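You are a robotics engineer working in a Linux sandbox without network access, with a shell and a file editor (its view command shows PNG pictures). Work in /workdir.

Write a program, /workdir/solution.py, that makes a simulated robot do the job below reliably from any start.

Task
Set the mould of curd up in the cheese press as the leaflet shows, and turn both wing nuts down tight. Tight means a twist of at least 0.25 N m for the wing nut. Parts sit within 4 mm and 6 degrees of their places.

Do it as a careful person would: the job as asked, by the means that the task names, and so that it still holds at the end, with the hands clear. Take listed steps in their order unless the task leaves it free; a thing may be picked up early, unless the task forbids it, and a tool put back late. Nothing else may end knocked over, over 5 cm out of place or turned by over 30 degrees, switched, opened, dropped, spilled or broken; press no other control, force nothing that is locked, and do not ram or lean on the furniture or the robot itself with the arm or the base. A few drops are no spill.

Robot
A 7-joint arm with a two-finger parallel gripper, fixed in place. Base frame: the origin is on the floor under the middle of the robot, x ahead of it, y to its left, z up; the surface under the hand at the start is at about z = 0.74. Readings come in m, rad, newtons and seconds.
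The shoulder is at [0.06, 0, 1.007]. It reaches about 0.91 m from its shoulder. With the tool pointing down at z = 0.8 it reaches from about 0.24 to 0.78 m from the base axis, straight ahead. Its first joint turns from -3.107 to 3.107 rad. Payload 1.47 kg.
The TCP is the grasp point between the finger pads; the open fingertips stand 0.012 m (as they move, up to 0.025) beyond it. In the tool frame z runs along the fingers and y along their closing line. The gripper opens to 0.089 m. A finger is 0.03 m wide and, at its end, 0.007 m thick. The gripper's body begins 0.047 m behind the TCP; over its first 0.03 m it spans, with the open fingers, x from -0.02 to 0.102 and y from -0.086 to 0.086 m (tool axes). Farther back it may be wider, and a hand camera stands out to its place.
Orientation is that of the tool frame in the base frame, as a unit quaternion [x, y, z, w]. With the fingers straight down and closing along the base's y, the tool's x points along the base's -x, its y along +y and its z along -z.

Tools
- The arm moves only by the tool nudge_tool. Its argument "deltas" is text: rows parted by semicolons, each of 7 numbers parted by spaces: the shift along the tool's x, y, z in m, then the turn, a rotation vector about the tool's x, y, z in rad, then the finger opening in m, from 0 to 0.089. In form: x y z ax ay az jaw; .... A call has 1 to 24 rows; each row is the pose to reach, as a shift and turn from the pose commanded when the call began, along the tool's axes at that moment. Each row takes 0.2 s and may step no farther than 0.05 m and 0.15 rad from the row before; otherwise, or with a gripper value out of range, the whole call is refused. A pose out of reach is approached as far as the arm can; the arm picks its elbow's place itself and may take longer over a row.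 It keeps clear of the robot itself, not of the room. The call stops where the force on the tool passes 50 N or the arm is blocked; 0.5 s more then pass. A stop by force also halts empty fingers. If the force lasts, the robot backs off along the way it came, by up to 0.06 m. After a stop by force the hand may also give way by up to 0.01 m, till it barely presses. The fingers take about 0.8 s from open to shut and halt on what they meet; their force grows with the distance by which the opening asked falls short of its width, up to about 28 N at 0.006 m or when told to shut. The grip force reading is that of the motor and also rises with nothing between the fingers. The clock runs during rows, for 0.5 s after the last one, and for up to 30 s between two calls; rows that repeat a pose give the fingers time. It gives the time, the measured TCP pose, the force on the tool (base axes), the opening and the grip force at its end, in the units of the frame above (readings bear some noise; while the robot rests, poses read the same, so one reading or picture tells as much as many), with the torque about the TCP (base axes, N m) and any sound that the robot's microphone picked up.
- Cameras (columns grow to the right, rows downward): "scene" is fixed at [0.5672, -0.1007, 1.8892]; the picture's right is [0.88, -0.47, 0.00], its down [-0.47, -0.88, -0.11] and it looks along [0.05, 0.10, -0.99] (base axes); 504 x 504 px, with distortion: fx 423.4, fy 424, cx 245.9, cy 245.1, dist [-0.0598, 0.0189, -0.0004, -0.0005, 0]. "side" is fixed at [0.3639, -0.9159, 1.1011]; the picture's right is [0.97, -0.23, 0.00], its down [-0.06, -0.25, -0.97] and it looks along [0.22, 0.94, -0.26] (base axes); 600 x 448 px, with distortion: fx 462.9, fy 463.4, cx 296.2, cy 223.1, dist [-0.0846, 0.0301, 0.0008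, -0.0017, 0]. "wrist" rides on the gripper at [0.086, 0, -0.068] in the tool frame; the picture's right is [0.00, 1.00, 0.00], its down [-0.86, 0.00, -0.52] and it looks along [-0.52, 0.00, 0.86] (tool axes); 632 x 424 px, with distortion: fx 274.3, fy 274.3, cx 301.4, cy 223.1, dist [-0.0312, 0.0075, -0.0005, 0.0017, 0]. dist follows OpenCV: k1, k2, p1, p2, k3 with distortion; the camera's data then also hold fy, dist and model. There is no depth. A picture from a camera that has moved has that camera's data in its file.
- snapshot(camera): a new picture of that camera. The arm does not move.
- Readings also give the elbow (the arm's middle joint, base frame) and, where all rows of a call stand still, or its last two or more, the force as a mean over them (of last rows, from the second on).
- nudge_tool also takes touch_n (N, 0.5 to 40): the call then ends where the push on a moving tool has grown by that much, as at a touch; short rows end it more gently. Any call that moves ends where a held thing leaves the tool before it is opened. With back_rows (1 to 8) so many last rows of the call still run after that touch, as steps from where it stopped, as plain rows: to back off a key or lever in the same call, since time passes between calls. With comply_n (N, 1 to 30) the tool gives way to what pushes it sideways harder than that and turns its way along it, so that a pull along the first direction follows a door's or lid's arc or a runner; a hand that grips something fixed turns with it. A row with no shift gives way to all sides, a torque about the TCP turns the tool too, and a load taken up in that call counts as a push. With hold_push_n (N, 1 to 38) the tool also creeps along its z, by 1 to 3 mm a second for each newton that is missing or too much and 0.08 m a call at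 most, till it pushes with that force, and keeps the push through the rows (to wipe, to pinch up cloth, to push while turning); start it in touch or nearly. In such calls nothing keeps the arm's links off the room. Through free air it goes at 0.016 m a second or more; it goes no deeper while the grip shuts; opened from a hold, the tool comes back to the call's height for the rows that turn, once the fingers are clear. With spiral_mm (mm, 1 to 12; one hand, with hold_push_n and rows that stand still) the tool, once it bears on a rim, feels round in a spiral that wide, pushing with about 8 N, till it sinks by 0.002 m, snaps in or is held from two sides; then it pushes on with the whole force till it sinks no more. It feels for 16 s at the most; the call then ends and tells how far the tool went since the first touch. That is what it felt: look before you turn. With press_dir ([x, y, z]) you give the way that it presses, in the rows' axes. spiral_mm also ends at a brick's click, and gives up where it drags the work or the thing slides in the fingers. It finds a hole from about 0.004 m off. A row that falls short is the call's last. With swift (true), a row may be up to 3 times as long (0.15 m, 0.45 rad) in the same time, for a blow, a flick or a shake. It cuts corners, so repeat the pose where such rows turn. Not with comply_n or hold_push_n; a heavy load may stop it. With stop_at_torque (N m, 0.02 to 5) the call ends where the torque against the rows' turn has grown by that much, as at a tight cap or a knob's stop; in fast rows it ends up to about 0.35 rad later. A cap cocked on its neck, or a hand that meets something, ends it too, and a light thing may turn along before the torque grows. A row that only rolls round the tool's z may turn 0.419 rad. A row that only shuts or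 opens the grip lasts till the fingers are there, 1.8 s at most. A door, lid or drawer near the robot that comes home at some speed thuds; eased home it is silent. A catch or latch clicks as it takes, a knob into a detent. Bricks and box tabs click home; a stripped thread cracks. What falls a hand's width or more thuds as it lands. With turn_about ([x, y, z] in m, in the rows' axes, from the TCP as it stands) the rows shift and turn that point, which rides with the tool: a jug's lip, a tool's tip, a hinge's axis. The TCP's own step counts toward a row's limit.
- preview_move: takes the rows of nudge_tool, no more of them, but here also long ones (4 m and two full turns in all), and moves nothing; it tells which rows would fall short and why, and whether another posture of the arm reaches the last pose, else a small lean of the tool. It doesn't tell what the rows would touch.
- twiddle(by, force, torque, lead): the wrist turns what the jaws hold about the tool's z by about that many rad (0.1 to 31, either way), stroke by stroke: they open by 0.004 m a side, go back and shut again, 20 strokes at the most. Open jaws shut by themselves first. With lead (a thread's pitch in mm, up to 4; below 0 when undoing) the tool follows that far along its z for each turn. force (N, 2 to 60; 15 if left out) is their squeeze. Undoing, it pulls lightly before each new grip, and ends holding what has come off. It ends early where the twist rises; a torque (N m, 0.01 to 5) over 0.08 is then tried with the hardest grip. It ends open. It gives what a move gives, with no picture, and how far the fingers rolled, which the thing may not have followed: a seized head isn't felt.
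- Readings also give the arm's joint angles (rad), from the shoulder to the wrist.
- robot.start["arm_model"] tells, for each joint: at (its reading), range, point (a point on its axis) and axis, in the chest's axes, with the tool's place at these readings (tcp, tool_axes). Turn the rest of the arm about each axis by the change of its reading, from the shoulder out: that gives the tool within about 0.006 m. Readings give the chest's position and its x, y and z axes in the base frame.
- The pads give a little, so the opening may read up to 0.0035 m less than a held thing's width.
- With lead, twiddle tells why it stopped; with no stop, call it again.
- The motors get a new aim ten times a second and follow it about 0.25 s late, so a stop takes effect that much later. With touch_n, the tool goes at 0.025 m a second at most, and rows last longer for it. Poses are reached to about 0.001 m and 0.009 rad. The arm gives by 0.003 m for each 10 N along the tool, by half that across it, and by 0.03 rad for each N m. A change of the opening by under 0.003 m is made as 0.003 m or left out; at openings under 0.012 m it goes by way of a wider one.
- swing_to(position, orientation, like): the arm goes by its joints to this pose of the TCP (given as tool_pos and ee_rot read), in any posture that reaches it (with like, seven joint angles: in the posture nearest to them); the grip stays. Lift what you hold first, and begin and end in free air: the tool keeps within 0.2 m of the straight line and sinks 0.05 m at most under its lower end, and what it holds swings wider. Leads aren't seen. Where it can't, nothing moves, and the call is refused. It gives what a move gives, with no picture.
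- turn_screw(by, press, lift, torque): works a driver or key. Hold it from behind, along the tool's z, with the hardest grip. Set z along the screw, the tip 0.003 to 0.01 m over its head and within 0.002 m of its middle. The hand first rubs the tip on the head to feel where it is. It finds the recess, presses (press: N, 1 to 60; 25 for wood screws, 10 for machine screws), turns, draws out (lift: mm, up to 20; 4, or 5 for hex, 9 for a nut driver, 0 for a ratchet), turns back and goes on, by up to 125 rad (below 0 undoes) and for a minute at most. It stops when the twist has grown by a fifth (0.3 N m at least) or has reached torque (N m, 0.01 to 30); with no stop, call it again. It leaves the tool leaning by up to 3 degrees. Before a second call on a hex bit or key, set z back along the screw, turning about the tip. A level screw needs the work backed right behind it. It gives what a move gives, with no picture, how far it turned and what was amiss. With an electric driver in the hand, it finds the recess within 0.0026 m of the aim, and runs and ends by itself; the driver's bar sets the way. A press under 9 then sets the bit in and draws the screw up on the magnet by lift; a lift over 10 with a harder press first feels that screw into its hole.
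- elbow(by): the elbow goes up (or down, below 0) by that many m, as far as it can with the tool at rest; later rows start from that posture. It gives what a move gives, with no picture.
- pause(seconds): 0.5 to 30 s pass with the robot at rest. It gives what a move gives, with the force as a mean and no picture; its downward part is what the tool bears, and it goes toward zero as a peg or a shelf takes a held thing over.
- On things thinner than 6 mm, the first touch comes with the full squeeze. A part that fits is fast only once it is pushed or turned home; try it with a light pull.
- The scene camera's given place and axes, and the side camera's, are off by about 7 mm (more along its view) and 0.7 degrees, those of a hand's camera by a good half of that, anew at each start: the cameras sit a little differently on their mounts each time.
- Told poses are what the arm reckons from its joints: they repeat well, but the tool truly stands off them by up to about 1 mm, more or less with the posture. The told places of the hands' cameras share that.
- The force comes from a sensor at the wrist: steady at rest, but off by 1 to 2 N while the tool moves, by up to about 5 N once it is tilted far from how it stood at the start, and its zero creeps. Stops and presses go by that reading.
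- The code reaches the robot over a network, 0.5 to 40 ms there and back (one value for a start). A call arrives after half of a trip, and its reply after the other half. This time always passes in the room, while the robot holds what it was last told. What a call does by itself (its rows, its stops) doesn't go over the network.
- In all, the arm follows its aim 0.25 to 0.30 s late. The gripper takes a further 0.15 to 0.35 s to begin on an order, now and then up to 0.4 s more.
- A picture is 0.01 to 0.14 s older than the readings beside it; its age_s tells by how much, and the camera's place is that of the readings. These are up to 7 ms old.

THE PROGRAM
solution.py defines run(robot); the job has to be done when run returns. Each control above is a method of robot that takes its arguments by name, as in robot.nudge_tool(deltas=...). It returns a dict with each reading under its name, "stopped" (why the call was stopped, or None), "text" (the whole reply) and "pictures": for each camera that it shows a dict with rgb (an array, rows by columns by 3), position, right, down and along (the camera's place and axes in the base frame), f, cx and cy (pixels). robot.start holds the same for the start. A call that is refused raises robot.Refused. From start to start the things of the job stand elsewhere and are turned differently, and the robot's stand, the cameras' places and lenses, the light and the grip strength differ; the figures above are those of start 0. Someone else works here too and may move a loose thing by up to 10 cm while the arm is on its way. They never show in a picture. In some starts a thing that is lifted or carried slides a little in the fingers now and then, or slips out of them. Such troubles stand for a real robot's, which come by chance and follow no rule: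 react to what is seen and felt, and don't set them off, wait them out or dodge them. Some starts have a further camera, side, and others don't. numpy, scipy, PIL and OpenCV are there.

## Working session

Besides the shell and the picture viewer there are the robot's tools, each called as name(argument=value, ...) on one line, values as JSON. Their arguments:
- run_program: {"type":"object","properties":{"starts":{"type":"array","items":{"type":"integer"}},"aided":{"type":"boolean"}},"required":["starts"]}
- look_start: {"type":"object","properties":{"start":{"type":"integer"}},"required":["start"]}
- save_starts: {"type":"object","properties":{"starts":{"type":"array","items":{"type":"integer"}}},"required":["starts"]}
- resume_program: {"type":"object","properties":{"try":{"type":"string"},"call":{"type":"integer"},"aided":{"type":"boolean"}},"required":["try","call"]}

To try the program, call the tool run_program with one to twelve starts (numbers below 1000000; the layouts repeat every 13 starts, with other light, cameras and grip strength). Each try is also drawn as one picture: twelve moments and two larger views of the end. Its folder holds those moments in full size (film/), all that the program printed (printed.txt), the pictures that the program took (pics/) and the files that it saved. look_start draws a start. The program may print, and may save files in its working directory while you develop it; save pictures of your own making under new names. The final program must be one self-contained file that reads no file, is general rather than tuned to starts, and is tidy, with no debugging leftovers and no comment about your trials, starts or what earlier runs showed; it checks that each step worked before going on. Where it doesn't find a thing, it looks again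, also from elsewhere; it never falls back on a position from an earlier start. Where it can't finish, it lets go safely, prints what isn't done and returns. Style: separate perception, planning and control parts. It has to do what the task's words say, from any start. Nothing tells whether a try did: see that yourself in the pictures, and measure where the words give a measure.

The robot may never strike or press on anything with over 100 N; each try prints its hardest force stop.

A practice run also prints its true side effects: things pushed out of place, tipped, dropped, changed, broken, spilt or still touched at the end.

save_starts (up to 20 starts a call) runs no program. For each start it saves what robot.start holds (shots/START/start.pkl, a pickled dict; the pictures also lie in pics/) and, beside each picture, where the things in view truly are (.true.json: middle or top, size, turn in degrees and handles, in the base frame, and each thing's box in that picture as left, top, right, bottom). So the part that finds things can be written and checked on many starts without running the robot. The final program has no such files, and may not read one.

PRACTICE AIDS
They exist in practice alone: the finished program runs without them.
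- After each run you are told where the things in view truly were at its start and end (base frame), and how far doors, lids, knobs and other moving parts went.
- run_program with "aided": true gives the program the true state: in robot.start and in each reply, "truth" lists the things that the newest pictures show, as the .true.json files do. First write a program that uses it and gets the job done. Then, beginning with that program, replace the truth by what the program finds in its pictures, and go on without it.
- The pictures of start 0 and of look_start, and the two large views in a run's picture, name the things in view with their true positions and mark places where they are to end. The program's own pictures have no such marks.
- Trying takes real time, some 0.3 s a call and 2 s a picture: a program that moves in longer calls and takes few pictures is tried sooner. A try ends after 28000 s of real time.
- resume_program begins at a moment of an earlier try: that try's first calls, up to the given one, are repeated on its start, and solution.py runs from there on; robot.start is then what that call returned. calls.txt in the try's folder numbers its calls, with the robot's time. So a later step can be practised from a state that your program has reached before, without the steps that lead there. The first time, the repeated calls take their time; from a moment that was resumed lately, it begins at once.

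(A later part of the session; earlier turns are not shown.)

```bash
cd /workdir/dev; wc -l src/*.py; cat build.sh; cat src/10_geometry.py src/20_models.py
```

```text
# Notes (dev)
Leaflet order: base; cup in recess; tray on plinth (spout over cup); mould between lugs; follower; block over knob; bar; 2 springs; bar; 2 washers; 2 wing nuts.
Robot = xArm7 + xArm gripper. j7 dead zone when camera points toward the robot (j7=+-pi); j4 stretch at 0.40; j6=0 wrist singular.
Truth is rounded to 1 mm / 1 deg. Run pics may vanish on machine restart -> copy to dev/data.
  148 src/10_geometry.py
  255 src/20_models.py
   84 src/30_perception.py
  198 src/35_eye.py
   87 src/36_scene.py
   67 src/40_planning.py
  182 src/42_steps.py
   89 src/50_arm.py
  137 src/60_skills.py
 1247 total
#!/bin/bash
# build.sh [extra files...]: concatenates src into ../solution.py and sol.py
cd /workdir/dev; cat src/*.py > sol.py; cat src/*.py "$@" > ../solution.py
"""Sets a mould of curd up in a cheese press and turns its two wing nuts down tight.

The file has five parts: geometry, models of the things, perception (wrist camera),
planning (reach, clearance, grasps, paths) and control (moves, skills, the job).
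Lengths are in metres, angles in radians, poses are 4 x 4 matrices.
"""
from dataclasses import dataclass, field
from functools import lru_cache
from itertools import product

import cv2
import numpy as np
from scipy.optimize import least_squares
from scipy.spatial.transform import Rotation

MM = 0.001
DEG = np.pi / 180
UP = np.array([0.0, 0.0, 1.0])


# ======================================================================================
# Geometry
# ======================================================================================

def pose(shift=(0, 0, 0), turn=(0, 0, 0)):
    """The pose with this position and this rotation vector."""
    matrix = np.eye(4)
    matrix[:3, :3] = cv2.Rodrigues(np.asarray(turn, float))[0]
    matrix[:3, 3] = shift
    return matrix


def inverse(matrix):
    result = np.eye(4)
    result[:3, :3] = matrix[:3, :3].T
    result[:3, 3] = -matrix[:3, :3].T @ matrix[:3, 3]
    return result


def apply(matrix, points):
    return np.asarray(points, float) @ matrix[:3, :3].T + matrix[:3, 3]


def moved(matrix, shift=(0, 0, 0), turn=(0, 0, 0)):
    """The pose shifted, and turned about its own origin, along the outer axes."""
    result = pose(turn=turn) @ matrix
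    result[:3, 3] = matrix[:3, 3] + shift
    return result


def raised(matrix, height):
    return moved(matrix, height * UP)


def turn_of(matrix):
    return Rotation.from_matrix(matrix[:3, :3]).as_rotvec()


def yaw_of(matrix):
    return np.arctan2(matrix[1, 0], matrix[0, 0])


def wrap(angle, period=2 * np.pi):
    return (angle + period / 2) % period - period / 2


def length(vectors):
    return np.linalg.norm(vectors, axis=-1)


def unit(vectors):
    return vectors / np.maximum(length(vectors), 1e-12)[..., None]


def heading(angle):
    return np.stack([np.cos(angle), np.sin(angle), np.zeros_like(angle)], axis=-1)


def spaced(low, high, step):
    return np.linspace(low, high, max(2, int(np.ceil(abs(high - low) / step)) + 1))


def _slab(start, way, low, high):
    """Where lines start + t * way enter and leave the range low..high."""
    way = np.where(np.abs(way) < 1e-9, 1e-9, way)
    first, second = (low - start) / way, (high - start) / way
    return np.minimum(first, second), np.maximum(first, second)


class Box:
    """A solid box, given by its ranges along x, y and z."""

    def __init__(self, x, y, z):
        self.low, self.high = np.sort(np.array([x, y, z], float)).T

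    def distance(self, points):
        beyond = np.maximum(self.low - points, points - self.high)
        return length(np.maximum(beyond, 0)) + np.minimum(beyond.max(axis=-1), 0)

    def crossed(self, points, eye):
        """The length of each line from a point to the eye that lies in the solid."""
        enter, leave = _slab(points, eye - points, self.low, self.high)
        share = np.minimum(leave.min(axis=1), 1) - np.maximum(enter.max(axis=1), 0)
        return np.maximum(share, 0) * length(eye - points)

    def skin(self, step):
        grid = np.array(list(product(*(spaced(a, b, step) for a, b in zip(self.low, self.high)))))
        return grid[self.distance(grid) > -1e-6]


class Tube:
    """An upright cylinder, with a bore if inner is given."""

    def __init__(self, outer, z, inner=0.0, at=(0, 0)):
        self.outer, self.inner, self.z, self.at = outer, inner, z, np.array(at, float)

    def distance(self, points):
        radius = length(points[:, :2] - self.at)
        across = radius - self.outer
        if self.inner:
            across = np.maximum(across, self.inner - radius)
        along = np.maximum(self.z[0] - points[:, 2], points[:, 2] - self.z[1])
        outside = np.hypot(np.maximum(across, 0), np.maximum(along, 0))
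        return outside + np.minimum(np.maximum(across, along), 0)

    def crossed(self, points, eye):
        """The length of each line from a point to the eye that lies in the solid."""
        way, start = eye - points, points[:, :2] - self.at
        enter, leave = np.clip(_slab(points[:, 2], way[:, 2], *self.z), 0, 1)
        square = np.maximum((way[:, :2] ** 2).sum(axis=1), 1e-12)
        middle = -(start * way[:, :2]).sum(axis=1) / square

        def within(radius):
            half = middle ** 2 - ((start ** 2).sum(axis=1) - radius ** 2) / square
            half = np.sqrt(np.maximum(half, 0))
            share = np.minimum(leave, middle + half) - np.maximum(enter, middle - half)
            return np.maximum(share, 0)

        return (within(self.outer) - within(self.inner)) * length(way)

    def skin(self, step):
        circles = [radius * heading(spaced(0, 2 * np.pi, step / max(radius, MM))[1:])
                   for radius in spaced(self.inner, self.outer, step)]
        disc = np.vstack(circles) + [*self.at, 0]
        grid = np.vstack([disc + z * UP for z in spaced(*self.z, step)])
        return grid[self.distance(grid) > -1e-6]


# ======================================================================================
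# Models of the things and of the hand
# ======================================================================================
# An edge is a table with one row per sample: its point, its tangent, the way out of the
# face that it bounds, and a tint. The tint weighs red, green and blue so that the sum
# falls on the way out; with ANY, every change of colour counts.

ANY = (0, 0, 0)
WOOD = (1.0, 0, -0.6)
WHITE = (0.3, 0.3, 0.4)
PALE = (0.9, 0.3, -0.3)
GREEN = (-0.4, 1.3, -0.6)
BRASS = (1.0, 0.3, -1.6)
BLUE = (-1.3, -0.2, 0.7)
NOT_BLUE = (1.3, 0.2, -0.7)
DARK = (-0.3, -0.3, -0.4)
EDGE_STEP = 2 * MM


def ring(radius, z, tint, at=(0, 0), hole=False):
    count = int(np.clip(2 * np.pi * radius / EDGE_STEP, 28, 90))
    out = heading(np.linspace(0, 2 * np.pi, count, endpoint=False))
    return np.hstack([radius * out + [*at, z], np.cross(UP, out), -out if hole else out,
                      np.tile(tint, (count, 1))])


def line(start, end, out, tint):
    start, way = np.array(start, float), np.subtract(end, start)
    count = int(np.clip(length(way) / EDGE_STEP, 2, 36))
    points = start + np.outer((np.arange(count) + 0.75) / (count + 0.5), way)
    return np.hstack([points, np.tile([*unit(way), *out, *tint], (count, 1))])


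def border(corners, z, tint):
    """Level lines through the corners; the face lies to their left."""
    points = np.array([[x, y, z] for x, y in corners])
    return np.vstack([line(a, b, np.cross(unit(b - a), UP), tint)
                      for a, b in zip(points, points[1:])])


def rectangle(x, y, z, tint):
    return border([(x[0], y[0]), (x[1], y[0]), (x[1], y[1]), (x[0], y[1]), (x[0], y[0])], z, tint)


def flanks(tube, tint, eye):
    """The two lines along which a cylinder's side turns away from the eye."""
    way = eye[:2] - tube.at
    spread = np.arccos(min(1.0, tube.outer / max(length(way), MM)))
    lines = []
    for out in heading(np.arctan2(way[1], way[0]) + np.array([spread, -spread])):
        foot = tube.outer * out + [*tube.at, 0]
        lines.append(line(foot + tube.z[0] * UP, foot + tube.z[1] * UP, out, tint))
    return np.vstack(lines) if spread > 0.5 else np.empty((0, 12))


def both(half):
    return -half, half


@dataclass(eq=False)
class Shape:
    """A kind of thing, with its origin under its middle."""
    name: str
    solids: list
    outline: list = ()          # level edges that are seen from above, to find it by
    details: list = ()          # further edges, to measure it by
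    sides: list = ()            # (tube, tint) of cylinders whose flanks are seen
    period: float = 0.0         # the turn after which it looks the same; 0 if it is round

    def __post_init__(self):
        self.skin = np.vstack([solid.skin(7 * MM) for solid in self.solids])
        self.radius = length(self.skin[:, :2]).max()
        self.height = self.skin[:, 2].max()
        self.bounds = Box(*zip(self.skin.min(axis=0), self.skin.max(axis=0)))

    def edges(self, eye):
        return np.vstack([*self.outline, *self.details,
                          *(flanks(tube, tint, eye) for tube, tint in self.sides)])

    def distance(self, points):
        return np.min([solid.distance(points) for solid in self.solids], axis=0)

    def hides(self, points, eye):
        if not self.bounds.crossed(points, eye).any():
            return np.zeros(len(points), bool)
        return sum(solid.crossed(points, eye) for solid in self.solids) > 1.2 * MM


# The press has its origin on the table midway between its rods, x along their line and
# y toward its back.
ROD_X, ROD_RADIUS, ROD_TOP = 0.082, 0.005, 0.247
PLATE_TOP, RECESS_Y, RECESS_FLOOR = 0.0215, -0.088, 0.0155
PLINTH_TOP, PLINTH_RIM = 0.052, 0.056
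TRAY_FLOOR = 0.004
FOLLOWER_DISC = 0.012


def _press():
    plate = both(0.108), (-0.122, 0.062)
    x, y = 0.0635, 0.0595
    rods = [Tube(ROD_RADIUS, (PLATE_TOP, ROD_TOP), at=(at, 0)) for at in both(ROD_X)]
    return Shape(
        "press", [Box(*plate, (0, PLATE_TOP)), Box(both(x), both(y), (PLATE_TOP, PLINTH_TOP)), *rods],
        outline=[rectangle(*plate, PLATE_TOP, WOOD),
                 ring(0.0235, PLATE_TOP, WOOD, (0, RECESS_Y), hole=True),
                 border([(x, -y), (x, y), (-x, y), (-x, -y)], PLINTH_RIM, WOOD)],
        details=[rectangle(*plate, 0, WOOD), *(ring(0.0041, ROD_TOP, ANY, rod.at) for rod in rods)],
        sides=[(Tube(0.0046, (0.19, ROD_TOP - 2 * MM), at=rod.at), ANY) for rod in rods],
        period=2 * np.pi)


def _leaflet():
    half, depth, top = 0.21, 0.14, 0.265
    steps = [Box(both(half), (depth * k / 10, depth * (k + 1) / 10), (top * k / 10, top * (k + 1) / 10))
             for k in range(10)]
    slopes = [line((x, 0, 0), (x, depth / 2, top / 2), (np.sign(x), 0, 0), PALE) for x in both(half)]
    foot = border([(-half, 0), (half, 0)], MM, PALE)
    return Shape("leaflet", steps, outline=[foot, *slopes], period=2 * np.pi)


def _board():
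    face, top = (both(0.115), both(0.045)), 0.008
    return Shape("peg board", [Box(*face, (0, top))], outline=[rectangle(*face, top, WOOD)],
                 period=np.pi)


def _cup():
    wall = Tube(0.0222, (0, 0.033), 0.0205)
    return Shape("whey cup", [wall], outline=[ring(0.0205, 0.033, NOT_BLUE)],
                 details=[ring(0.022, 0.001, BLUE)], sides=[(wall, BLUE)])


def _tray():
    x, y, top, spout, lip = 0.056, 0.052, 0.0176, 0.012, -0.078
    corners = [(spout, lip), (spout, -y), (x, -y), (x, y), (-x, y), (-x, -y), (-spout, -y),
               (-spout, lip)]
    walls = [Box((side * x, side * (x - 3 * MM)), both(y), (0, top)) for side in (-1, 1)]
    walls += [Box(both(x), (side * y, side * (y - 3 * MM)), (0, top)) for side in (-1, 1)]
    return Shape("whey tray", [Box(both(x), both(y), (0, TRAY_FLOOR)), *walls,
                               Box(both(spout), (lip, -y), (0, top))],
                 outline=[border(corners, top, PALE)], period=2 * np.pi)


def _mould():
    wall = Tube(0.041, (0, 0.072), 0.0385)
    return Shape("mould", [wall, Tube(0.0385, (0, 0.03))], outline=[ring(0.0411, 0.072, PALE)],
                 details=[ring(0.0385, 0.072, WHITE, hole=True), ring(0.0408, 0.002, ANY)],
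                 sides=[(wall, ANY)])


def _follower():
    knob = Tube(0.009, (FOLLOWER_DISC, 0.033))
    return Shape("follower", [Tube(0.037, (0, FOLLOWER_DISC)), knob, Tube(0.007, (0.033, 0.036))],
                 outline=[ring(0.0368, FOLLOWER_DISC, GREEN)],
                 details=[ring(0.0069, 0.036, ANY), ring(0.0368, 0.002, GREEN)], sides=[(knob, ANY)])


def _block():
    wall = Tube(0.025, (0, 0.048), 0.0115)
    return Shape("pusher block", [wall],
                 outline=[ring(0.025, 0.048, WOOD), ring(0.0095, 0.046, WOOD, hole=True)],
                 details=[ring(0.025, 0, WOOD)], sides=[(wall, WOOD)])


def _bar():
    face, top = (both(0.102), both(0.017)), 0.016
    holes = [ring(0.0058, top, WOOD, (x, 0), hole=True) for x in both(ROD_X)]
    return Shape("press bar", [Box(*face, (0, top))], outline=[rectangle(*face, top, WOOD), *holes],
                 details=[rectangle(*face, 0, WOOD)], period=np.pi)


def _spring():
    coil = Tube(0.0112, (0, 0.037), 0.0084)
    return Shape("spring", [coil, Tube(0.0097, (0.039, 0.04), 0.009)],
                 outline=[ring(0.0104, 0.0384, WHITE), ring(0.0084, 0.0384, WHITE, hole=True)],
                 sides=[(coil, ANY)])


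def _washer():
    return Shape("washer", [Tube(0.015, (0, 0.008), 0.0068)],
                 outline=[ring(0.0151, 0.008, WHITE), ring(0.0053, 0.007, WHITE, hole=True)])


def _nut():
    hub, half = Tube(0.0105, (0, 0.0147), 0.0055), 0.00225
    corners = [(0.0105, 0.0147), (0.0173, 0.026), (0.0235, 0.026), (0.026, 0.022)]
    rise, crest, fall = ([line((end * a[0], side * half, a[1]), (end * b[0], side * half, b[1]),
                               (0, side, 0), tint) for end, side in product((-1, 1), (-1, 1))]
                         for a, b, tint in zip(corners, corners[1:], (ANY, BRASS, ANY)))
    wings = [Box((end * near, end * far), both(half), z) for end in (-1, 1)
             for near, far, z in [(0.0105, 0.0173, (0.003, 0.0147)), (0.0173, 0.026, (0.008, 0.022)),
                                  (0.0173, 0.0235, (0.022, 0.026))]]
    return Shape("wing nut", [hub, *wings],
                 outline=[ring(0.0105, 0.0147, BRASS), ring(0.0055, 0.0147, WOOD, hole=True), *crest],
                 details=rise + fall, sides=[(hub, ANY)], period=np.pi)


PRESS, LEAFLET, BOARD = _press(), _leaflet(), _board()
CUP, TRAY, MOULD, FOLLOWER, BLOCK = _cup(), _tray(), _mould(), _follower(), _block()
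BAR, SPRING, WASHER, NUT = _bar(), _spring(), _washer(), _nut()


WIDE_OPEN, PAD_HALF = 0.089, 0.016


def finger_swing(gap):
    """How far out and how far forward a finger's outer joint stands at this opening."""
    out = gap / 2 - 0.009
    return out + 0.035, np.sqrt(0.055 ** 2 - out ** 2) - 0.091


def finger_reach(gap):
    """How far the fingertips stand beyond the TCP."""
    return finger_swing(gap)[1] + 0.061


PALM = [Box(both(0.023), both(0.053), (-0.075, -0.047)),
        Box(both(0.031), both(0.053), (-0.11, -0.075)),
        Box(both(0.038), both(0.051), (-0.18, -0.11)),
        Box((-0.059, -0.03), both(0.017), (-0.127, -0.082))]
CAMERA = [Box((0.078, 0.113), both(0.014), (-0.1, -0.062)),
          Box((0.03, 0.085), both(0.006), (-0.135, -0.092))]


@lru_cache(maxsize=None)
def _hand_shapes(millimetres):
    half = millimetres * MM / 2
    out, forward = finger_swing(2 * half)
    tip = finger_reach(2 * half)
    fingers, rims = [], []
    for side in (-1, 1):
        pad, back, shank = side * (half + np.array([-0.0005, 0.007, 0.0081]))
        end = tip - 0.0021
        rims += [line((-0.0131, pad, end - 0.03), (-0.0131, pad, end - 0.003), (-1, 0, 0), DARK),
                 line((-0.012, pad, end), (0.012, pad, end), UP, DARK),
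                 line((0.016, back, end - 0.013), (0.016, back, end - MM), (0, side, 0), DARK),
                 line((0.016, shank, end - 0.033), (0.016, shank, end - 0.02), (0, side, 0), DARK)]
        fingers += [
            Box(both(0.016), (side * half, side * (half + 0.007)), (tip - 0.015, tip)),
            Box(both(0.016), (side * half, side * (half + 0.013)), (tip - 0.058, tip - 0.015)),
            Box(both(0.016), (side * half, side * out), (forward, tip - 0.04)),
            Box(both(0.007), (side * 0.04, side * (out + 0.022)), (forward - 0.03, forward + 0.008))]
    return Shape("fingers", fingers + PALM[:1], details=rims), Shape("hand", fingers + PALM + CAMERA)


def finger_shape(gap):
    """The fingers and their knuckles, in the tool's frame."""
    return _hand_shapes(round(gap / MM))[0]


def hand_shape(gap):
    """The fingers with the palm and the camera, in the tool's frame."""
    return _hand_shapes(round(gap / MM))[1]
```

```bash
cd /workdir/dev; cat src/30_perception.py src/35_eye.py
```

```text
# ======================================================================================
# Perception
# ======================================================================================

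class Picture:
    """A picture, with its lens and the pose that the robot told for its camera."""

    def __init__(self, data, tool=None, gap=0.0):
        self.rgb = cv2.GaussianBlur(np.asarray(data["rgb"], np.float32), (0, 0), 0.7)
        self.focal = np.array([data["f"], data.get("fy", data["f"])])
        self.centre = np.array([data["cx"], data["cy"]])
        self.distortion = np.array(data.get("dist", np.zeros(5)), float)
        axes = np.column_stack([data["right"], data["down"], data["along"]])
        self.told = pose(data["position"], Rotation.from_matrix(axes).as_rotvec())
        self.tool, self.gap = tool, gap

    def project(self, points):
        """The pixels of points that are given in the camera's frame."""
        depth = np.maximum(points[..., 2], MM)
        x, y = np.clip(points[..., 0] / depth, -3, 3), np.clip(points[..., 1] / depth, -3, 3)
        k1, k2, p1, p2, k3 = self.distortion
        r2 = x * x + y * y
        radial = 1 + r2 * (k1 + r2 * (k2 + r2 * k3))
        bent = np.stack([x * radial + 2 * p1 * x * y + p2 * (r2 + 2 * x * x),
                         y * radial + 2 * p2 * x * y + p1 * (r2 + 2 * y * y)], axis=-1)
        return bent * self.focal + self.centre

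    def holds(self, pixels):
        return np.all((pixels > 3) & (pixels < np.array(self.rgb.shape[1::-1]) - 4), axis=-1)

    def shows(self, points, screens):
        """Which points are in view and behind none of the screens, all in the camera's frame."""
        seen = (points[:, 2] > 0.02) & self.holds(self.project(points))
        for screen in screens:
            back = inverse(screen.pose)
            seen[seen] = ~screen.shape.hides(apply(back, points[seen]), back[:3, 3])
        return seen

    def colours(self, pixels):
        return cv2.remap(self.rgb, pixels.astype(np.float32), None, cv2.INTER_LINEAR,
                         borderMode=cv2.BORDER_REPLICATE)


class EdgeMatch:
    """The picture's edges that lie next to a model's edges, within so many pixels."""
    LEAST_CONTRAST = 0.022
    AMPLE_CONTRAST = 0.12

    def __init__(self, picture, edges, to_camera, reach):
        self.picture, self.points = picture, edges[:, :3]
        pixels, ahead, outside = (picture.project(apply(to_camera, self.points + 0.2 * MM * way))
                                  for way in (0, edges[:, 3:6], edges[:, 6:9]))
        tangent = unit(ahead - pixels)
        normal = tangent[:, ::-1] * [1, -1]
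        normal[((outside - pixels) * normal).sum(axis=1) < 0] *= -1

        steps = np.arange(-reach - 1, reach + 1.01, 0.5)
        scan = pixels[:, None] + steps[:, None] * normal[:, None]
        profile = np.mean([picture.colours(scan + side * tangent[:, None])
                           for side in (-1, 0, 1)], axis=0)
        fall = profile[:, :-2] - profile[:, 2:]
        tint = edges[:, None, 9:]
        contrast = np.where(tint.any(axis=2), (fall * tint).sum(axis=2), 0.6 * length(fall))
        contrast /= profile.mean(axis=(1, 2))[:, None] + 40

        before, here, after = contrast[:, :-2], contrast[:, 1:-1], contrast[:, 2:]
        steps = steps[2:-2]
        peak = (here >= before) & (here > after) & (here > self.LEAST_CONTRAST)
        merit = peak * np.tanh(here / self.AMPLE_CONTRAST) * np.exp(-0.7 * (steps / reach) ** 2)
        best = np.arange(len(pixels)), merit.argmax(axis=1)
        bend = np.minimum(before[best] - 2 * here[best] + after[best], -1e-9)
        offset = steps[best[1]] + np.clip(0.25 * (before[best] - after[best]) / bend, -0.5, 0.5)

        self.weight = peak[best] * np.sqrt(np.tanh(np.abs(here[best]) / self.AMPLE_CONTRAST))
        self.normal, self.found = normal, pixels + offset[:, None] * normal

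    def misses(self, to_camera):
        pixels = self.picture.project(apply(to_camera, self.points))
        return ((pixels - self.found) * self.normal).sum(axis=1)

    def agrees(self, to_camera):
        return (self.weight > 0) & (np.abs(self.misses(to_camera)) < 1.0)


@dataclass(eq=False)
class Thing:
    shape: Shape
    pose: np.ndarray

    @property
    def place(self):
        return self.pose[:3, 3]

    def distance(self, points):
        return self.shape.distance(apply(inverse(self.pose), points))

    def overlaps(self, other):
        """Whether the two would have to stand in one another."""
        apart = length(self.place[:2] - other.place[:2])
        if apart > self.shape.radius + other.shape.radius:
            return False
        inside = other.distance(apply(self.pose, self.shape.skin + 2 * MM * UP)) < 0
        return inside.mean() > 0.05 or length(self.place - other.place) < 0.02 and self.shape is other.shape


@dataclass
class Sight:
    """A model in a picture. Given the unknowns, where() gives its pose in the camera's frame."""
    picture: Picture
    shape: Shape
    where: object
    screens: list = ()          # things, in the camera's frame, that may stand before it

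    def match(self, unknowns, reach):
        to_camera = self.where(unknowns)
        edges = self.shape.edges(inverse(to_camera)[:3, 3])
        seen = self.picture.shows(apply(to_camera, edges[:, :3]),
                                  [Thing(self.shape, to_camera), *self.screens])
        return EdgeMatch(self.picture, edges[seen], to_camera, reach) if seen.sum() > 7 else None


def adjust(sights, spread, reaches, start=None):
    """The unknowns that lay the models on the pictures' edges, and the share that then agrees.

    Each unknown is expected within its spread of zero. The search narrows through the reaches.
    """
    spread = np.asarray(spread, float)
    unknowns = np.zeros(len(spread)) if start is None else np.array(start, float)
    free = np.flatnonzero(spread)
    probes = 1e-6 * np.eye(len(spread))[free]
    for reach in reaches:
        pairs = [(sight, match) for sight in sights if (match := sight.match(unknowns, reach))]
        if not pairs:
            return unknowns, 0.0

        def misses(values):
            return np.concatenate([match.misses(sight.where(values)) for sight, match in pairs])

        trust = np.concatenate([match.weight for _, match in pairs])
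        miss = misses(unknowns)
        slopes = np.array([misses(unknowns + probe) - miss for probe in probes]).T * 1e6
        step = np.zeros(len(free))
        for _ in range(5):
            weight = trust ** 2 / (1 + ((miss + slopes @ step) / (0.25 * reach)) ** 2)
            pull = spread[free] ** -2.0
            step = -np.linalg.solve((slopes.T * weight) @ slopes + np.diag(pull),
                                    (slopes.T * weight) @ miss + pull * unknowns[free])
        unknowns[free] += step
    agrees = np.concatenate([match.agrees(sight.where(unknowns)) for sight, match in pairs])
    return unknowns, float(agrees.sum() / max(len(agrees), 40))


def on_level(shape):
    """How far a thing that stands on a level top may be off a rough pose."""
    return [0.01, 0.01, 0, 0, 0, 0.2 if shape.period else 0]


class Eye:
    """Finds and measures things in the wrist camera's pictures."""

    def __init__(self):
        self.correction = np.eye(4)     # the true camera in the frame of the told one

    def camera(self, picture):
        return picture.told @ self.correction

    def _screens(self, picture, things):
        back = inverse(self.camera(picture))
        things = [*things, Thing(finger_shape(picture.gap), picture.tool)]
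        return [Thing(thing.shape, back @ thing.pose) for thing in things]

    def exposed(self, thing, picture, others):
        """The share of a thing's outline that the picture should show."""
        points = apply(inverse(self.camera(picture)) @ thing.pose, np.vstack(thing.shape.outline)[:, :3])
        return picture.shows(points, self._screens(picture, others)).mean()

    def measure(self, shape, rough, pictures, others=(), spread=None, reaches=(5, 3, 2)):
        """The pose of a thing near a rough one, and the share of its edges that were seen."""
        def sight(picture):
            back = inverse(self.camera(picture))
            return Sight(picture, shape, lambda x: back @ moved(rough, x[:3], x[3:]),
                         self._screens(picture, others))

        change, share = adjust([sight(picture) for picture in pictures],
                               on_level(shape) if spread is None else spread, reaches)
        return moved(rough, change[:3], change[3:]), share

    def align_on_fingers(self, pictures):
        """Finds roughly where the camera sits on the hand from the open fingers."""
        sights = [self._finger_sight(picture) for picture in pictures]
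        tries = [adjust(sights, [0.01] * 3 + [0] * 3, (16, 10, 5, 3, 2), [x, y, 0, 0, 0, 0])
                 for x, y in product((-0.005, 0, 0.005), repeat=2)]
        self.correction = pose(max(tries, key=lambda found: found[1])[0][:3])

    def _finger_sight(self, picture):
        tool = inverse(self.camera(picture)) @ picture.tool
        return Sight(picture, finger_shape(picture.gap), lambda x: inverse(pose(x[:3], x[3:6])) @ tool)

    def calibrate(self, press, pictures):
        """Finds the camera's mount and the press together, from pictures taken all round it."""
        def sight(picture):
            back = inverse(self.camera(picture))
            return Sight(picture, PRESS,
                         lambda x: inverse(pose(x[:3], x[3:6])) @ back @ moved(press, x[6:9], x[9] * UP),
                         self._screens(picture, ()))

        sights = [*map(sight, pictures), *map(self._finger_sight, pictures)]
        change, share = adjust(sights, [0.003] * 3 + [0.01] * 3 + [0.01] * 3 + [0.1], (7, 5, 3, 2, 2))
        self.correction = self.correction @ pose(change[:3], change[3:6])
        return moved(press, change[6:9], change[9] * UP), share

    def paleness(self, points, pictures):
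        """The share of those points in view that look white or light grey."""
        pale = []
        for picture in pictures:
            pixels = picture.project(apply(inverse(self.camera(picture)), points))
            colours = picture.colours(pixels[None])[0][picture.holds(pixels)]
            pale += list(colours.min(axis=1) > np.maximum(0.75 * colours.max(axis=1), 70))
        return sum(pale) / max(len(pale), 1)

    def _slopes(self, picture, grid, z, tint):
        """How a tint falls along x and y, softly capped, in the picture laid on a level plane."""
        points = apply(inverse(self.camera(picture)), grid + z * UP)
        pixels = picture.project(points)
        colours = picture.colours(pixels)
        plain = cv2.GaussianBlur(colours @ np.float32(tint), (0, 0), 0.8)
        light = cv2.GaussianBlur(colours.mean(axis=2), (0, 0), 2) + 40
        along_y, along_x = np.gradient(-plain)
        scale = (picture.holds(pixels) & (points[..., 2] > 0.02)) / (np.hypot(along_x, along_y) + 0.05 * light)
        return np.float32(along_x * scale), np.float32(along_y * scale)

    def propose(self, shape, picture, centre, radius, count):
        """Level poses around the centre, at its height, where the shape's outline fits best."""
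        cell = float(np.clip(shape.radius / 25, 1.0 * MM, 5 * MM))
        margin = int(shape.radius / cell) + 2
        span = np.arange(-int(radius / cell) - margin, int(radius / cell) + margin + 1) * cell
        grid = np.stack([*np.meshgrid(span, span), np.zeros((len(span),) * 2)], axis=-1) + centre
        outline = np.vstack(shape.outline)
        outline = outline[::max(1, len(outline) // 45)]
        planes = [(round(row[2], 4), tuple(row[9:])) for row in outline]
        slopes = {plane: self._slopes(picture, grid, *plane) for plane in set(planes)}

        size = len(span) - 2 * margin
        best, best_yaw = np.full((size, size), -np.inf, np.float32), np.zeros((size, size))
        for yaw in np.arange(0, shape.period or 1e-3, 1.6 * cell / shape.radius):
            turn = pose(turn=yaw * UP)
            cells = np.rint(apply(turn, outline[:, :3])[:, :2] / cell).astype(int) + margin
            score = np.zeros((size, size), np.float32)
            for (x, y), out, plane in zip(cells, apply(turn, outline[:, 6:9]), planes):
                for slope, share in zip(slopes[plane], out):
                    cv2.scaleAdd(slope[y:y + size, x:x + size], share, score, score)
            best_yaw[score > best] = yaw
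            np.maximum(best, score, out=best)

        poses = []
        for _ in range(count):
            y, x = np.unravel_index(best.argmax(), best.shape)
            if best[y, x] < 0.15 * len(outline):
                break
            poses.append(pose(grid[y + margin, x + margin], best_yaw[y, x] * UP))
            cv2.circle(best, (int(x), int(y)), 6, -1.0, -1)
        return poses

    def search(self, shape, pictures, centre, radius, others=(), count=4):
        """Where such a thing may stand within the radius: (pose, share) pairs, best first."""
        found = [self.measure(shape, rough, pictures, others) for picture in pictures
                 for rough in self.propose(shape, picture, centre, radius, count)]
        return sorted(found, key=lambda pair: -pair[1])

    def in_hand(self, shape, hold, picture, others=()):
        """The pose of a held thing in the tool's frame, and the share of its edges seen."""
        tool = inverse(self.camera(picture)) @ picture.tool
        pads = pose((0, 0, finger_reach(picture.gap) - 0.008))

        def slid(change):
            return pads @ pose(change[:3], change[3:]) @ inverse(pads) @ hold

        sight = Sight(picture, shape, lambda x: tool @ slid(x), self._screens(picture, others))
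        change, share = adjust([sight], [0.004, 0.0003, 0.004, 0.003, 0.1, 0.01], (12, 8, 5, 3, 2))
        return slid(change), share
```

```bash
cd /workdir/dev; cat src/36_scene.py src/40_planning.py src/42_steps.py
```

```text
class Scene:
    """The things that have been seen, and where they stand."""
    SURE = 0.55         # the share of a thing's edges that has to be seen to find it
    LIKELY = 0.4        # and to confirm it where it is expected
    NEAR = (8, 5, 3, 2)

    def __init__(self, eye, table):
        self.eye, self.table = eye, table
        self.press = None
        self.loose, self.seated = [], []

    def things(self, but=None):
        return [thing for thing in (self.press, *self.seated, *self.loose) if thing not in (but, None)]

    def stock(self, shape):
        return [thing for thing in self.loose if thing.shape is shape]

    def ground(self, place):
        """The height of the top on which a loose thing would stand there."""
        foot = np.array([[place[0], place[1], self.table + MM]])
        tops = {BOARD: BOARD.height, PRESS: PLATE_TOP}
        return self.table + max([tops[thing.shape] for thing in self.things()
                                 if thing.shape in tops and thing.distance(foot)[0] < 0], default=0)

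    def candidates(self, shape, pictures, centre, radius):
        """Free places within the radius where such a thing is seen, the surest first."""
        small = shape.radius < BOARD.radius / 2
        found = []
        for top in (0, BOARD.height, PLATE_TOP) if small else (0,):
            middle = np.array([centre[0], centre[1], self.table + top])
            found += self.eye.search(shape, pictures, middle, radius, self.things())
        things = [Thing(shape, seen) for seen, share in sorted(found, key=lambda pair: -pair[1])
                  if share >= self.SURE and abs(self.ground(seen[:3, 3]) - seen[2, 3]) < MM]
        return [thing for thing in things if not any(map(thing.overlaps, self.things()))]

    def discover(self, shape, pictures, centre, radius, most=1):
        """Adds so many things of the shape, as far as they are seen, and gives the first."""
        new = []
        for thing in self.candidates(shape, pictures, centre, radius):
            if shape is LEAFLET and not self._faces_robot(thing, pictures):
                continue
            if len(new) < most and not any(map(thing.overlaps, new)):
                new.append(thing)
        self.loose += new
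        return new[0] if new else None

    def _faces_robot(self, leaflet, pictures):
        sheet = apply(leaflet.pose, LEAFLET.skin[::20])
        return leaflet.pose[:2, 1] @ unit(leaflet.place[:2]) > 0.3 and self.eye.paleness(sheet, pictures) > 0.5

    def in_view(self, thing, picture):
        return self.eye.exposed(thing, picture, self.things(but=thing)) > 0.7

    def refresh(self, picture):
        """Measures the loose things in view anew, and follows those that have been moved."""
        for thing in [thing for thing in self.loose if thing.shape is not LEAFLET]:
            if not self.in_view(thing, picture):
                continue
            seen, share = self.eye.measure(thing.shape, thing.pose, [picture], self.things(but=thing),
                                           reaches=self.NEAR)
            if share >= self.SURE:
                thing.pose = seen
                continue
            self.loose.remove(thing)
            elsewhere = self.candidates(thing.shape, [picture], thing.place, 0.13)
            thing.pose = elsewhere[0].pose if elsewhere else thing.pose
            self.loose.append(thing)

    def confirm(self, thing, pictures, spread=None):
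        """Measures a thing where it is expected. Tells whether it is there."""
        seen, share = self.eye.measure(thing.shape, thing.pose, pictures, self.things(but=thing),
                                       spread, self.NEAR)
        if share >= self.LIKELY:
            thing.pose = seen
        return share >= self.LIKELY

    def confirm_press(self, picture, held=()):
        """Measures the press anew; what is seated in it goes along."""
        seen, share = self.eye.measure(PRESS, self.press.pose, [picture], [*self.things(but=self.press), *held],
                                       reaches=self.NEAR)
        if share >= self.LIKELY:
            change = seen @ inverse(self.press.pose)
            for thing in (self.press, *self.seated):
                thing.pose = change @ thing.pose
        return share >= self.LIKELY


# ======================================================================================
# Planning
# ======================================================================================

FINGERS_DOWN = np.diag([1.0, -1.0, -1.0, 1.0])


def tool_pose(place, azimuth, tilt=0.0):
    """The camera stands toward the azimuth; with a tilt the fingers point that way too."""
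    return pose(place, azimuth * UP) @ pose(turn=(0, -tilt, 0)) @ FINGERS_DOWN


class Reach:
    """What the arm reaches, and where its wrist and forearm then are, with the elbow up."""
    GIRTH = 0.05

    def __init__(self, start):
        model = start["arm_model"]
        points, axes = np.array(model["point"]), np.array(model["axis"])
        self.shoulder = start["chest position"] + points[1] @ np.array(start["chest axes"])
        self.upper_arm = length(points[3] - points[1])
        self.forearm = length(points[5] - points[3])
        self.hand = (model["tcp"] - points[5]) @ axes[6]
        self.crank = length(np.cross(model["tcp"] - points[5], axes[6]))

    def bearing(self, place):
        return np.arctan2(place[1] - self.shoulder[1], place[0] - self.shoulder[0])

    def attitude(self, tool):
        """The tool's lean, as a level rotation vector, and its roll away from the arm's line."""
        axis = np.cross(-UP, tool[:3, 2])
        lean = unit(axis) * np.arctan2(length(axis), -tool[2, 2])
        return lean, wrap(yaw_of(pose(turn=-lean) @ tool) - self.bearing(tool[:3, 3]))

    def between(self, start, end, stride, turn):
        """Poses on the straight way to the end; the wrist rolls the way that its joint allows."""
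        (lean, roll), (end_lean, end_roll) = self.attitude(start), self.attitude(end)
        azimuth = roll + self.bearing(start[:3, 3])
        swing = end_roll + self.bearing(end[:3, 3]) - azimuth
        way = end[:3, 3] - start[:3, 3]
        count = max(length(way) / stride, (abs(swing) + length(end_lean - lean)) / turn)
        return [pose(start[:3, 3] + share * way, lean + share * (end_lean - lean))
                @ tool_pose((0, 0, 0), azimuth + share * swing)
                for share in np.linspace(0, 1, int(count) + 2)[1:]]

    def through(self, start, waypoints, stride, turn):
        return [tool for first, second in zip([start, *waypoints], waypoints)
                for tool in self.between(first, second, stride, turn)]

    def wrist(self, tool):
        """The wrist's centre and the axis about which it bends, toward the arm's left."""
        back = tool[:3, 3] - self.hand * tool[:3, 2]
        axis = unit(np.cross(back - self.shoulder, tool[:3, 2]))
        return back - self.crank * np.cross(tool[:3, 2], axis), axis

    def wrist_line(self, tool):
        """Points along the middle of the wrist, of the motor at its side and of the forearm."""
        centre, axis = self.wrist(tool)
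        forearm = unit(self.shoulder + 0.15 * UP - centre)
        return np.array([*(tool[:3, 3] - share * self.hand * tool[:3, 2] for share in (0.75, 1)), centre,
                         *(centre - 0.05 * axis + way * forearm for way in (0, 0.05, 0.1, 0.15))])

    def spare(self, tool):
        """By how much the arm could still stretch at this pose."""
        return self.upper_arm + self.forearm - length(self.wrist(tool)[0] - self.shoulder)


@dataclass
class Grip:
    """The ways in which a kind of thing may be held."""
    width: float
    lowest: float               # the height of the fingertips over the thing's foot
    bite: float                 # the length over which the pads bear on it
    tilts: tuple                # of the hand, in degrees, the best first
    spots: tuple = ()           # (x, y, azimuth) on the thing; none if it is round
    play: float = 0.008         # the room beside each open finger

    @property
    def opening(self):
        return min(self.width + 2 * self.play, WIDE_OPEN)

    def hold(self, x, y, azimuth, tilt):
        """The pose of the held thing in the tool's frame."""
        height = self.lowest + PAD_HALF * np.sin(tilt) + self.bite / 2 * np.cos(tilt)
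        pads = tool_pose((x, y, height), azimuth, tilt)
        return inverse(pads @ pose((0, 0, self.bite / 2 - finger_reach(self.width))))


GRIPS = {
    CUP: Grip(0.0445, 0.008, 0.02, (0,)),
    TRAY: Grip(0.024, 0.001, 0.012, (15, 25, 35, 5), [(0, -0.0695, np.pi / 2)]),
    MOULD: Grip(0.082, 0.032, 0.026, (30, 38, 45, 52, 20)),
    FOLLOWER: Grip(0.018, 0.0145, 0.016, (10, 0, 18), play=0.007),
    BLOCK: Grip(0.05, 0.026, 0.018, (15, 25, 5)),
    BAR: Grip(0.034, 0.002, 0.012, (0, 10, 20), [(0.025, 0, 0), (0.018, 0, 0)]),
    SPRING: Grip(0.0225, 0.018, 0.018, (20, 30, 10, 0)),
    WASHER: Grip(0.03, 0.001, 0.006, (0, 5, 10), play=0.006),
    NUT: Grip(0.021, 0.003, 0.012, (0,), [(0, 0, 0)]),
}


@dataclass(eq=False)
class Step:
    """A step of the leaflet. Heights are those of the part's foot."""
    shape: Shape
    at: tuple                   # its place, in the frame of the press
    on: "Step" = None           # the step whose part bears it; none for the press itself
    rise: float = 0.0           # its height over the foot of what bears it
    mouth: float = None         # the height at which it enters that; none if it goes on the rods
    slack: float = 0.003        # how far its height may differ
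    part: Thing = None          # once it is seated


def leaflet_steps():
    rods = [(x, 0) for x in both(ROD_X)]
    cup = Step(CUP, (0, RECESS_Y), None, RECESS_FLOOR, PLATE_TOP)
    tray = Step(TRAY, (0, 0), None, PLINTH_TOP, PLINTH_RIM)
    mould = Step(MOULD, (0, 0), tray, TRAY_FLOOR, TRAY.height)
    follower = Step(FOLLOWER, (0, 0), mould, MOULD.height / 2, MOULD.height, slack=0.02)
    block = Step(BLOCK, (0, 0), follower, FOLLOWER_DISC, FOLLOWER.height)
    lower_bar = Step(BAR, (0, 0), block, BLOCK.height)
    springs = [Step(SPRING, at, lower_bar, BAR.height) for at in rods]
    upper_bar = Step(BAR, (0, 0), springs[0], SPRING.height)
    washers = [Step(WASHER, at, upper_bar, BAR.height) for at in rods]
    nuts = [Step(NUT, washer.at, washer, WASHER.height) for washer in washers]
    return [cup, tray, mould, follower, block, lower_bar, *springs, upper_bar, *washers], nuts


def seat_of(step, press):
    """The pose in which a step's part is to end, and how far above that it enters its guide."""
    bearer = step.on.part if step.on else press
    seat = press.pose @ pose((*step.at, 0))
    seat[2, 3] = bearer.place[2] + step.rise
    if step.mouth is None:
        return seat, press.place[2] + ROD_TOP - seat[2, 3]
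    if step.on:
        seat[:2, 3] = bearer.place[:2]
    return seat, step.mouth - step.rise


@dataclass
class Grasp:
    hold: np.ndarray            # the thing in the tool's frame
    turn: float                 # of the hand about the thing, where it is picked up
    seat_turn: float            # and where it is put down

    def tool(self, thing_pose, turn):
        return thing_pose @ pose(turn=turn * UP) @ inverse(self.hold)


class Planner:
    """Chooses grasps and paths that the arm reaches and that keep the hand off the things."""
    LEAST_SPARE = 0.004
    MOST_ROLL = 2.4
    HOVER = 0.025               # the height of a part over its mouth while it is lined up

    def __init__(self, reach, scene):
        self.reach, self.scene = reach, scene

    def room(self, tool, gap, things, load=None):
        """The hand's least distance from the things, as a share of what it should keep."""
        points = hand_shape(gap).skin[::3]
        wanted = np.minimum(0.005 + 0.13 * (finger_reach(gap) - points[:, 2]), 0.025)
        if load:
            carried = apply(load.pose, load.shape.skin[::2])
            points, wanted = np.vstack([points, carried]), np.append(wanted, [0.018] * len(carried))
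        joints = self.reach.wrist_line(tool)
        points = np.vstack([apply(tool, points), joints])
        girth = np.append(np.zeros(len(wanted)), [self.reach.GIRTH] * len(joints))
        wanted = np.append(wanted, [0.03] * len(joints))
        least = 1.0
        for thing in things:
            if length(thing.place[:2] - tool[:2, 3]) > thing.shape.radius + 0.45:
                continue
            local = apply(inverse(thing.pose), points)
            near = thing.shape.bounds.distance(local) - girth < wanted
            if near.any():
                least = min(least, ((thing.shape.distance(local[near]) - girth[near]) / wanted[near]).min())
        return least

    def within_reach(self, tool):
        """The pose, drawn toward the robot as far as is needed to reach it."""
        inward = -2 * MM * heading(self.reach.bearing(tool[:3, 3]))
        while self.reach.spare(tool) < self.LEAST_SPARE:
            tool = moved(tool, inward)
        return tool

    def _merit(self, tool, rise, gap, things):
        """How well the hand gets down to a pose from so far above it; below zero if it cannot."""
        roll = abs(self.reach.attitude(tool)[1])
        spare = min(self.reach.spare(tool), self.reach.spare(raised(tool, rise)))
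        if roll > self.MOST_ROLL or spare < self.LEAST_SPARE / 2:
            return -1.0
        room = min(self.room(raised(tool, height), gap, things) for height in spaced(4 * MM, rise, 0.04))
        return room + 0.4 * min(spare / 0.03, 1) - 0.06 * roll if room > 0.4 else -1.0

    def grasp(self, thing, grip, seat, entry):
        """The best way to take a thing and to bring it down to a seat from the entry's height."""
        period, others = thing.shape.period, self.scene.things(but=thing)
        turns = np.arange(0, 2 * np.pi - 0.01, period or 15 * DEG)
        best, best_merit = None, 0.0
        for rank, (tilt, spot) in enumerate(product(grip.tilts, grip.spots or [(0, 0, 0)])):
            grasp = Grasp(grip.hold(*spot, tilt * DEG), 0, 0)
            taking = [self._merit(grasp.tool(thing.pose, turn), lift_for(thing.shape), grip.opening, others)
                      for turn in turns]
            if max(taking) < 0:
                continue
            putting = [self._merit(grasp.tool(seat, turn), entry, grip.opening, others) for turn in turns]
            merit = max(taking) + max(putting) - 0.08 * rank
            if max(putting) > 0 and merit > best_merit:
                best_merit = merit
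                best = Grasp(grasp.hold, turns[np.argmax(taking)], turns[np.argmax(putting)])
        return best

    def path(self, start, end, gap, load=None):
        """Waypoints to the end: the shortest clear way, or else the one with the most room."""
        things, front = self.scene.things(), -self.scene.press.pose[:3, 1]
        below = hand_shape(gap).skin if load is None else apply(load.pose, load.shape.skin)
        hang = max(tool[2, 3] - apply(tool, below)[:, 2].min() for tool in (start, end))
        lowest = self.scene.table + MOULD.height + 0.02 + hang
        ways = [[end]] if length(end[:2, 3] - start[:2, 3]) < 0.03 else []
        for height, out, back in product(np.arange(lowest, lowest + 0.27, 0.035), (0, 0.1), (0, 0.1, 0.17)):
            corners = [moved(tool, max(height - tool[2, 3], 0) * UP + way * front)
                       for tool, way in ((start, out), (end, back))]
            if all(length(corner[:2, 3]) > 0.3 for corner in corners) or not out + back:
                ways.append([*map(self.within_reach, corners), end])
        ways.sort(key=lambda way: length(np.diff([tool[:3, 3] for tool in (start, *way)], axis=0)).sum())

        cramped = [(tool[:3, 3], 1 - self.room(tool, gap, things, load)) for tool in (start, end)]
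        best, best_room = None, -np.inf
        for way in ways:
            room = 1.0
            for tool in self.reach.through(start, way, 0.015, 0.15):
                excused = max(0, *(lack * (1.3 - length(tool[:3, 3] - at) / 0.06) for at, lack in cramped))
                room = min(room, self.room(tool, gap, things, load) + excused, self.reach.spare(tool) / MM)
                if room <= best_room:
                    break
            if room > best_room:
                best, best_room = way, room
            if room > 0.95:
                break
        return best


def lift_for(shape):
    """How far above its grasp the hand looks at a thing, and how far it lifts it."""
    return shape.height - GRIPS[shape].lowest + 0.04
```

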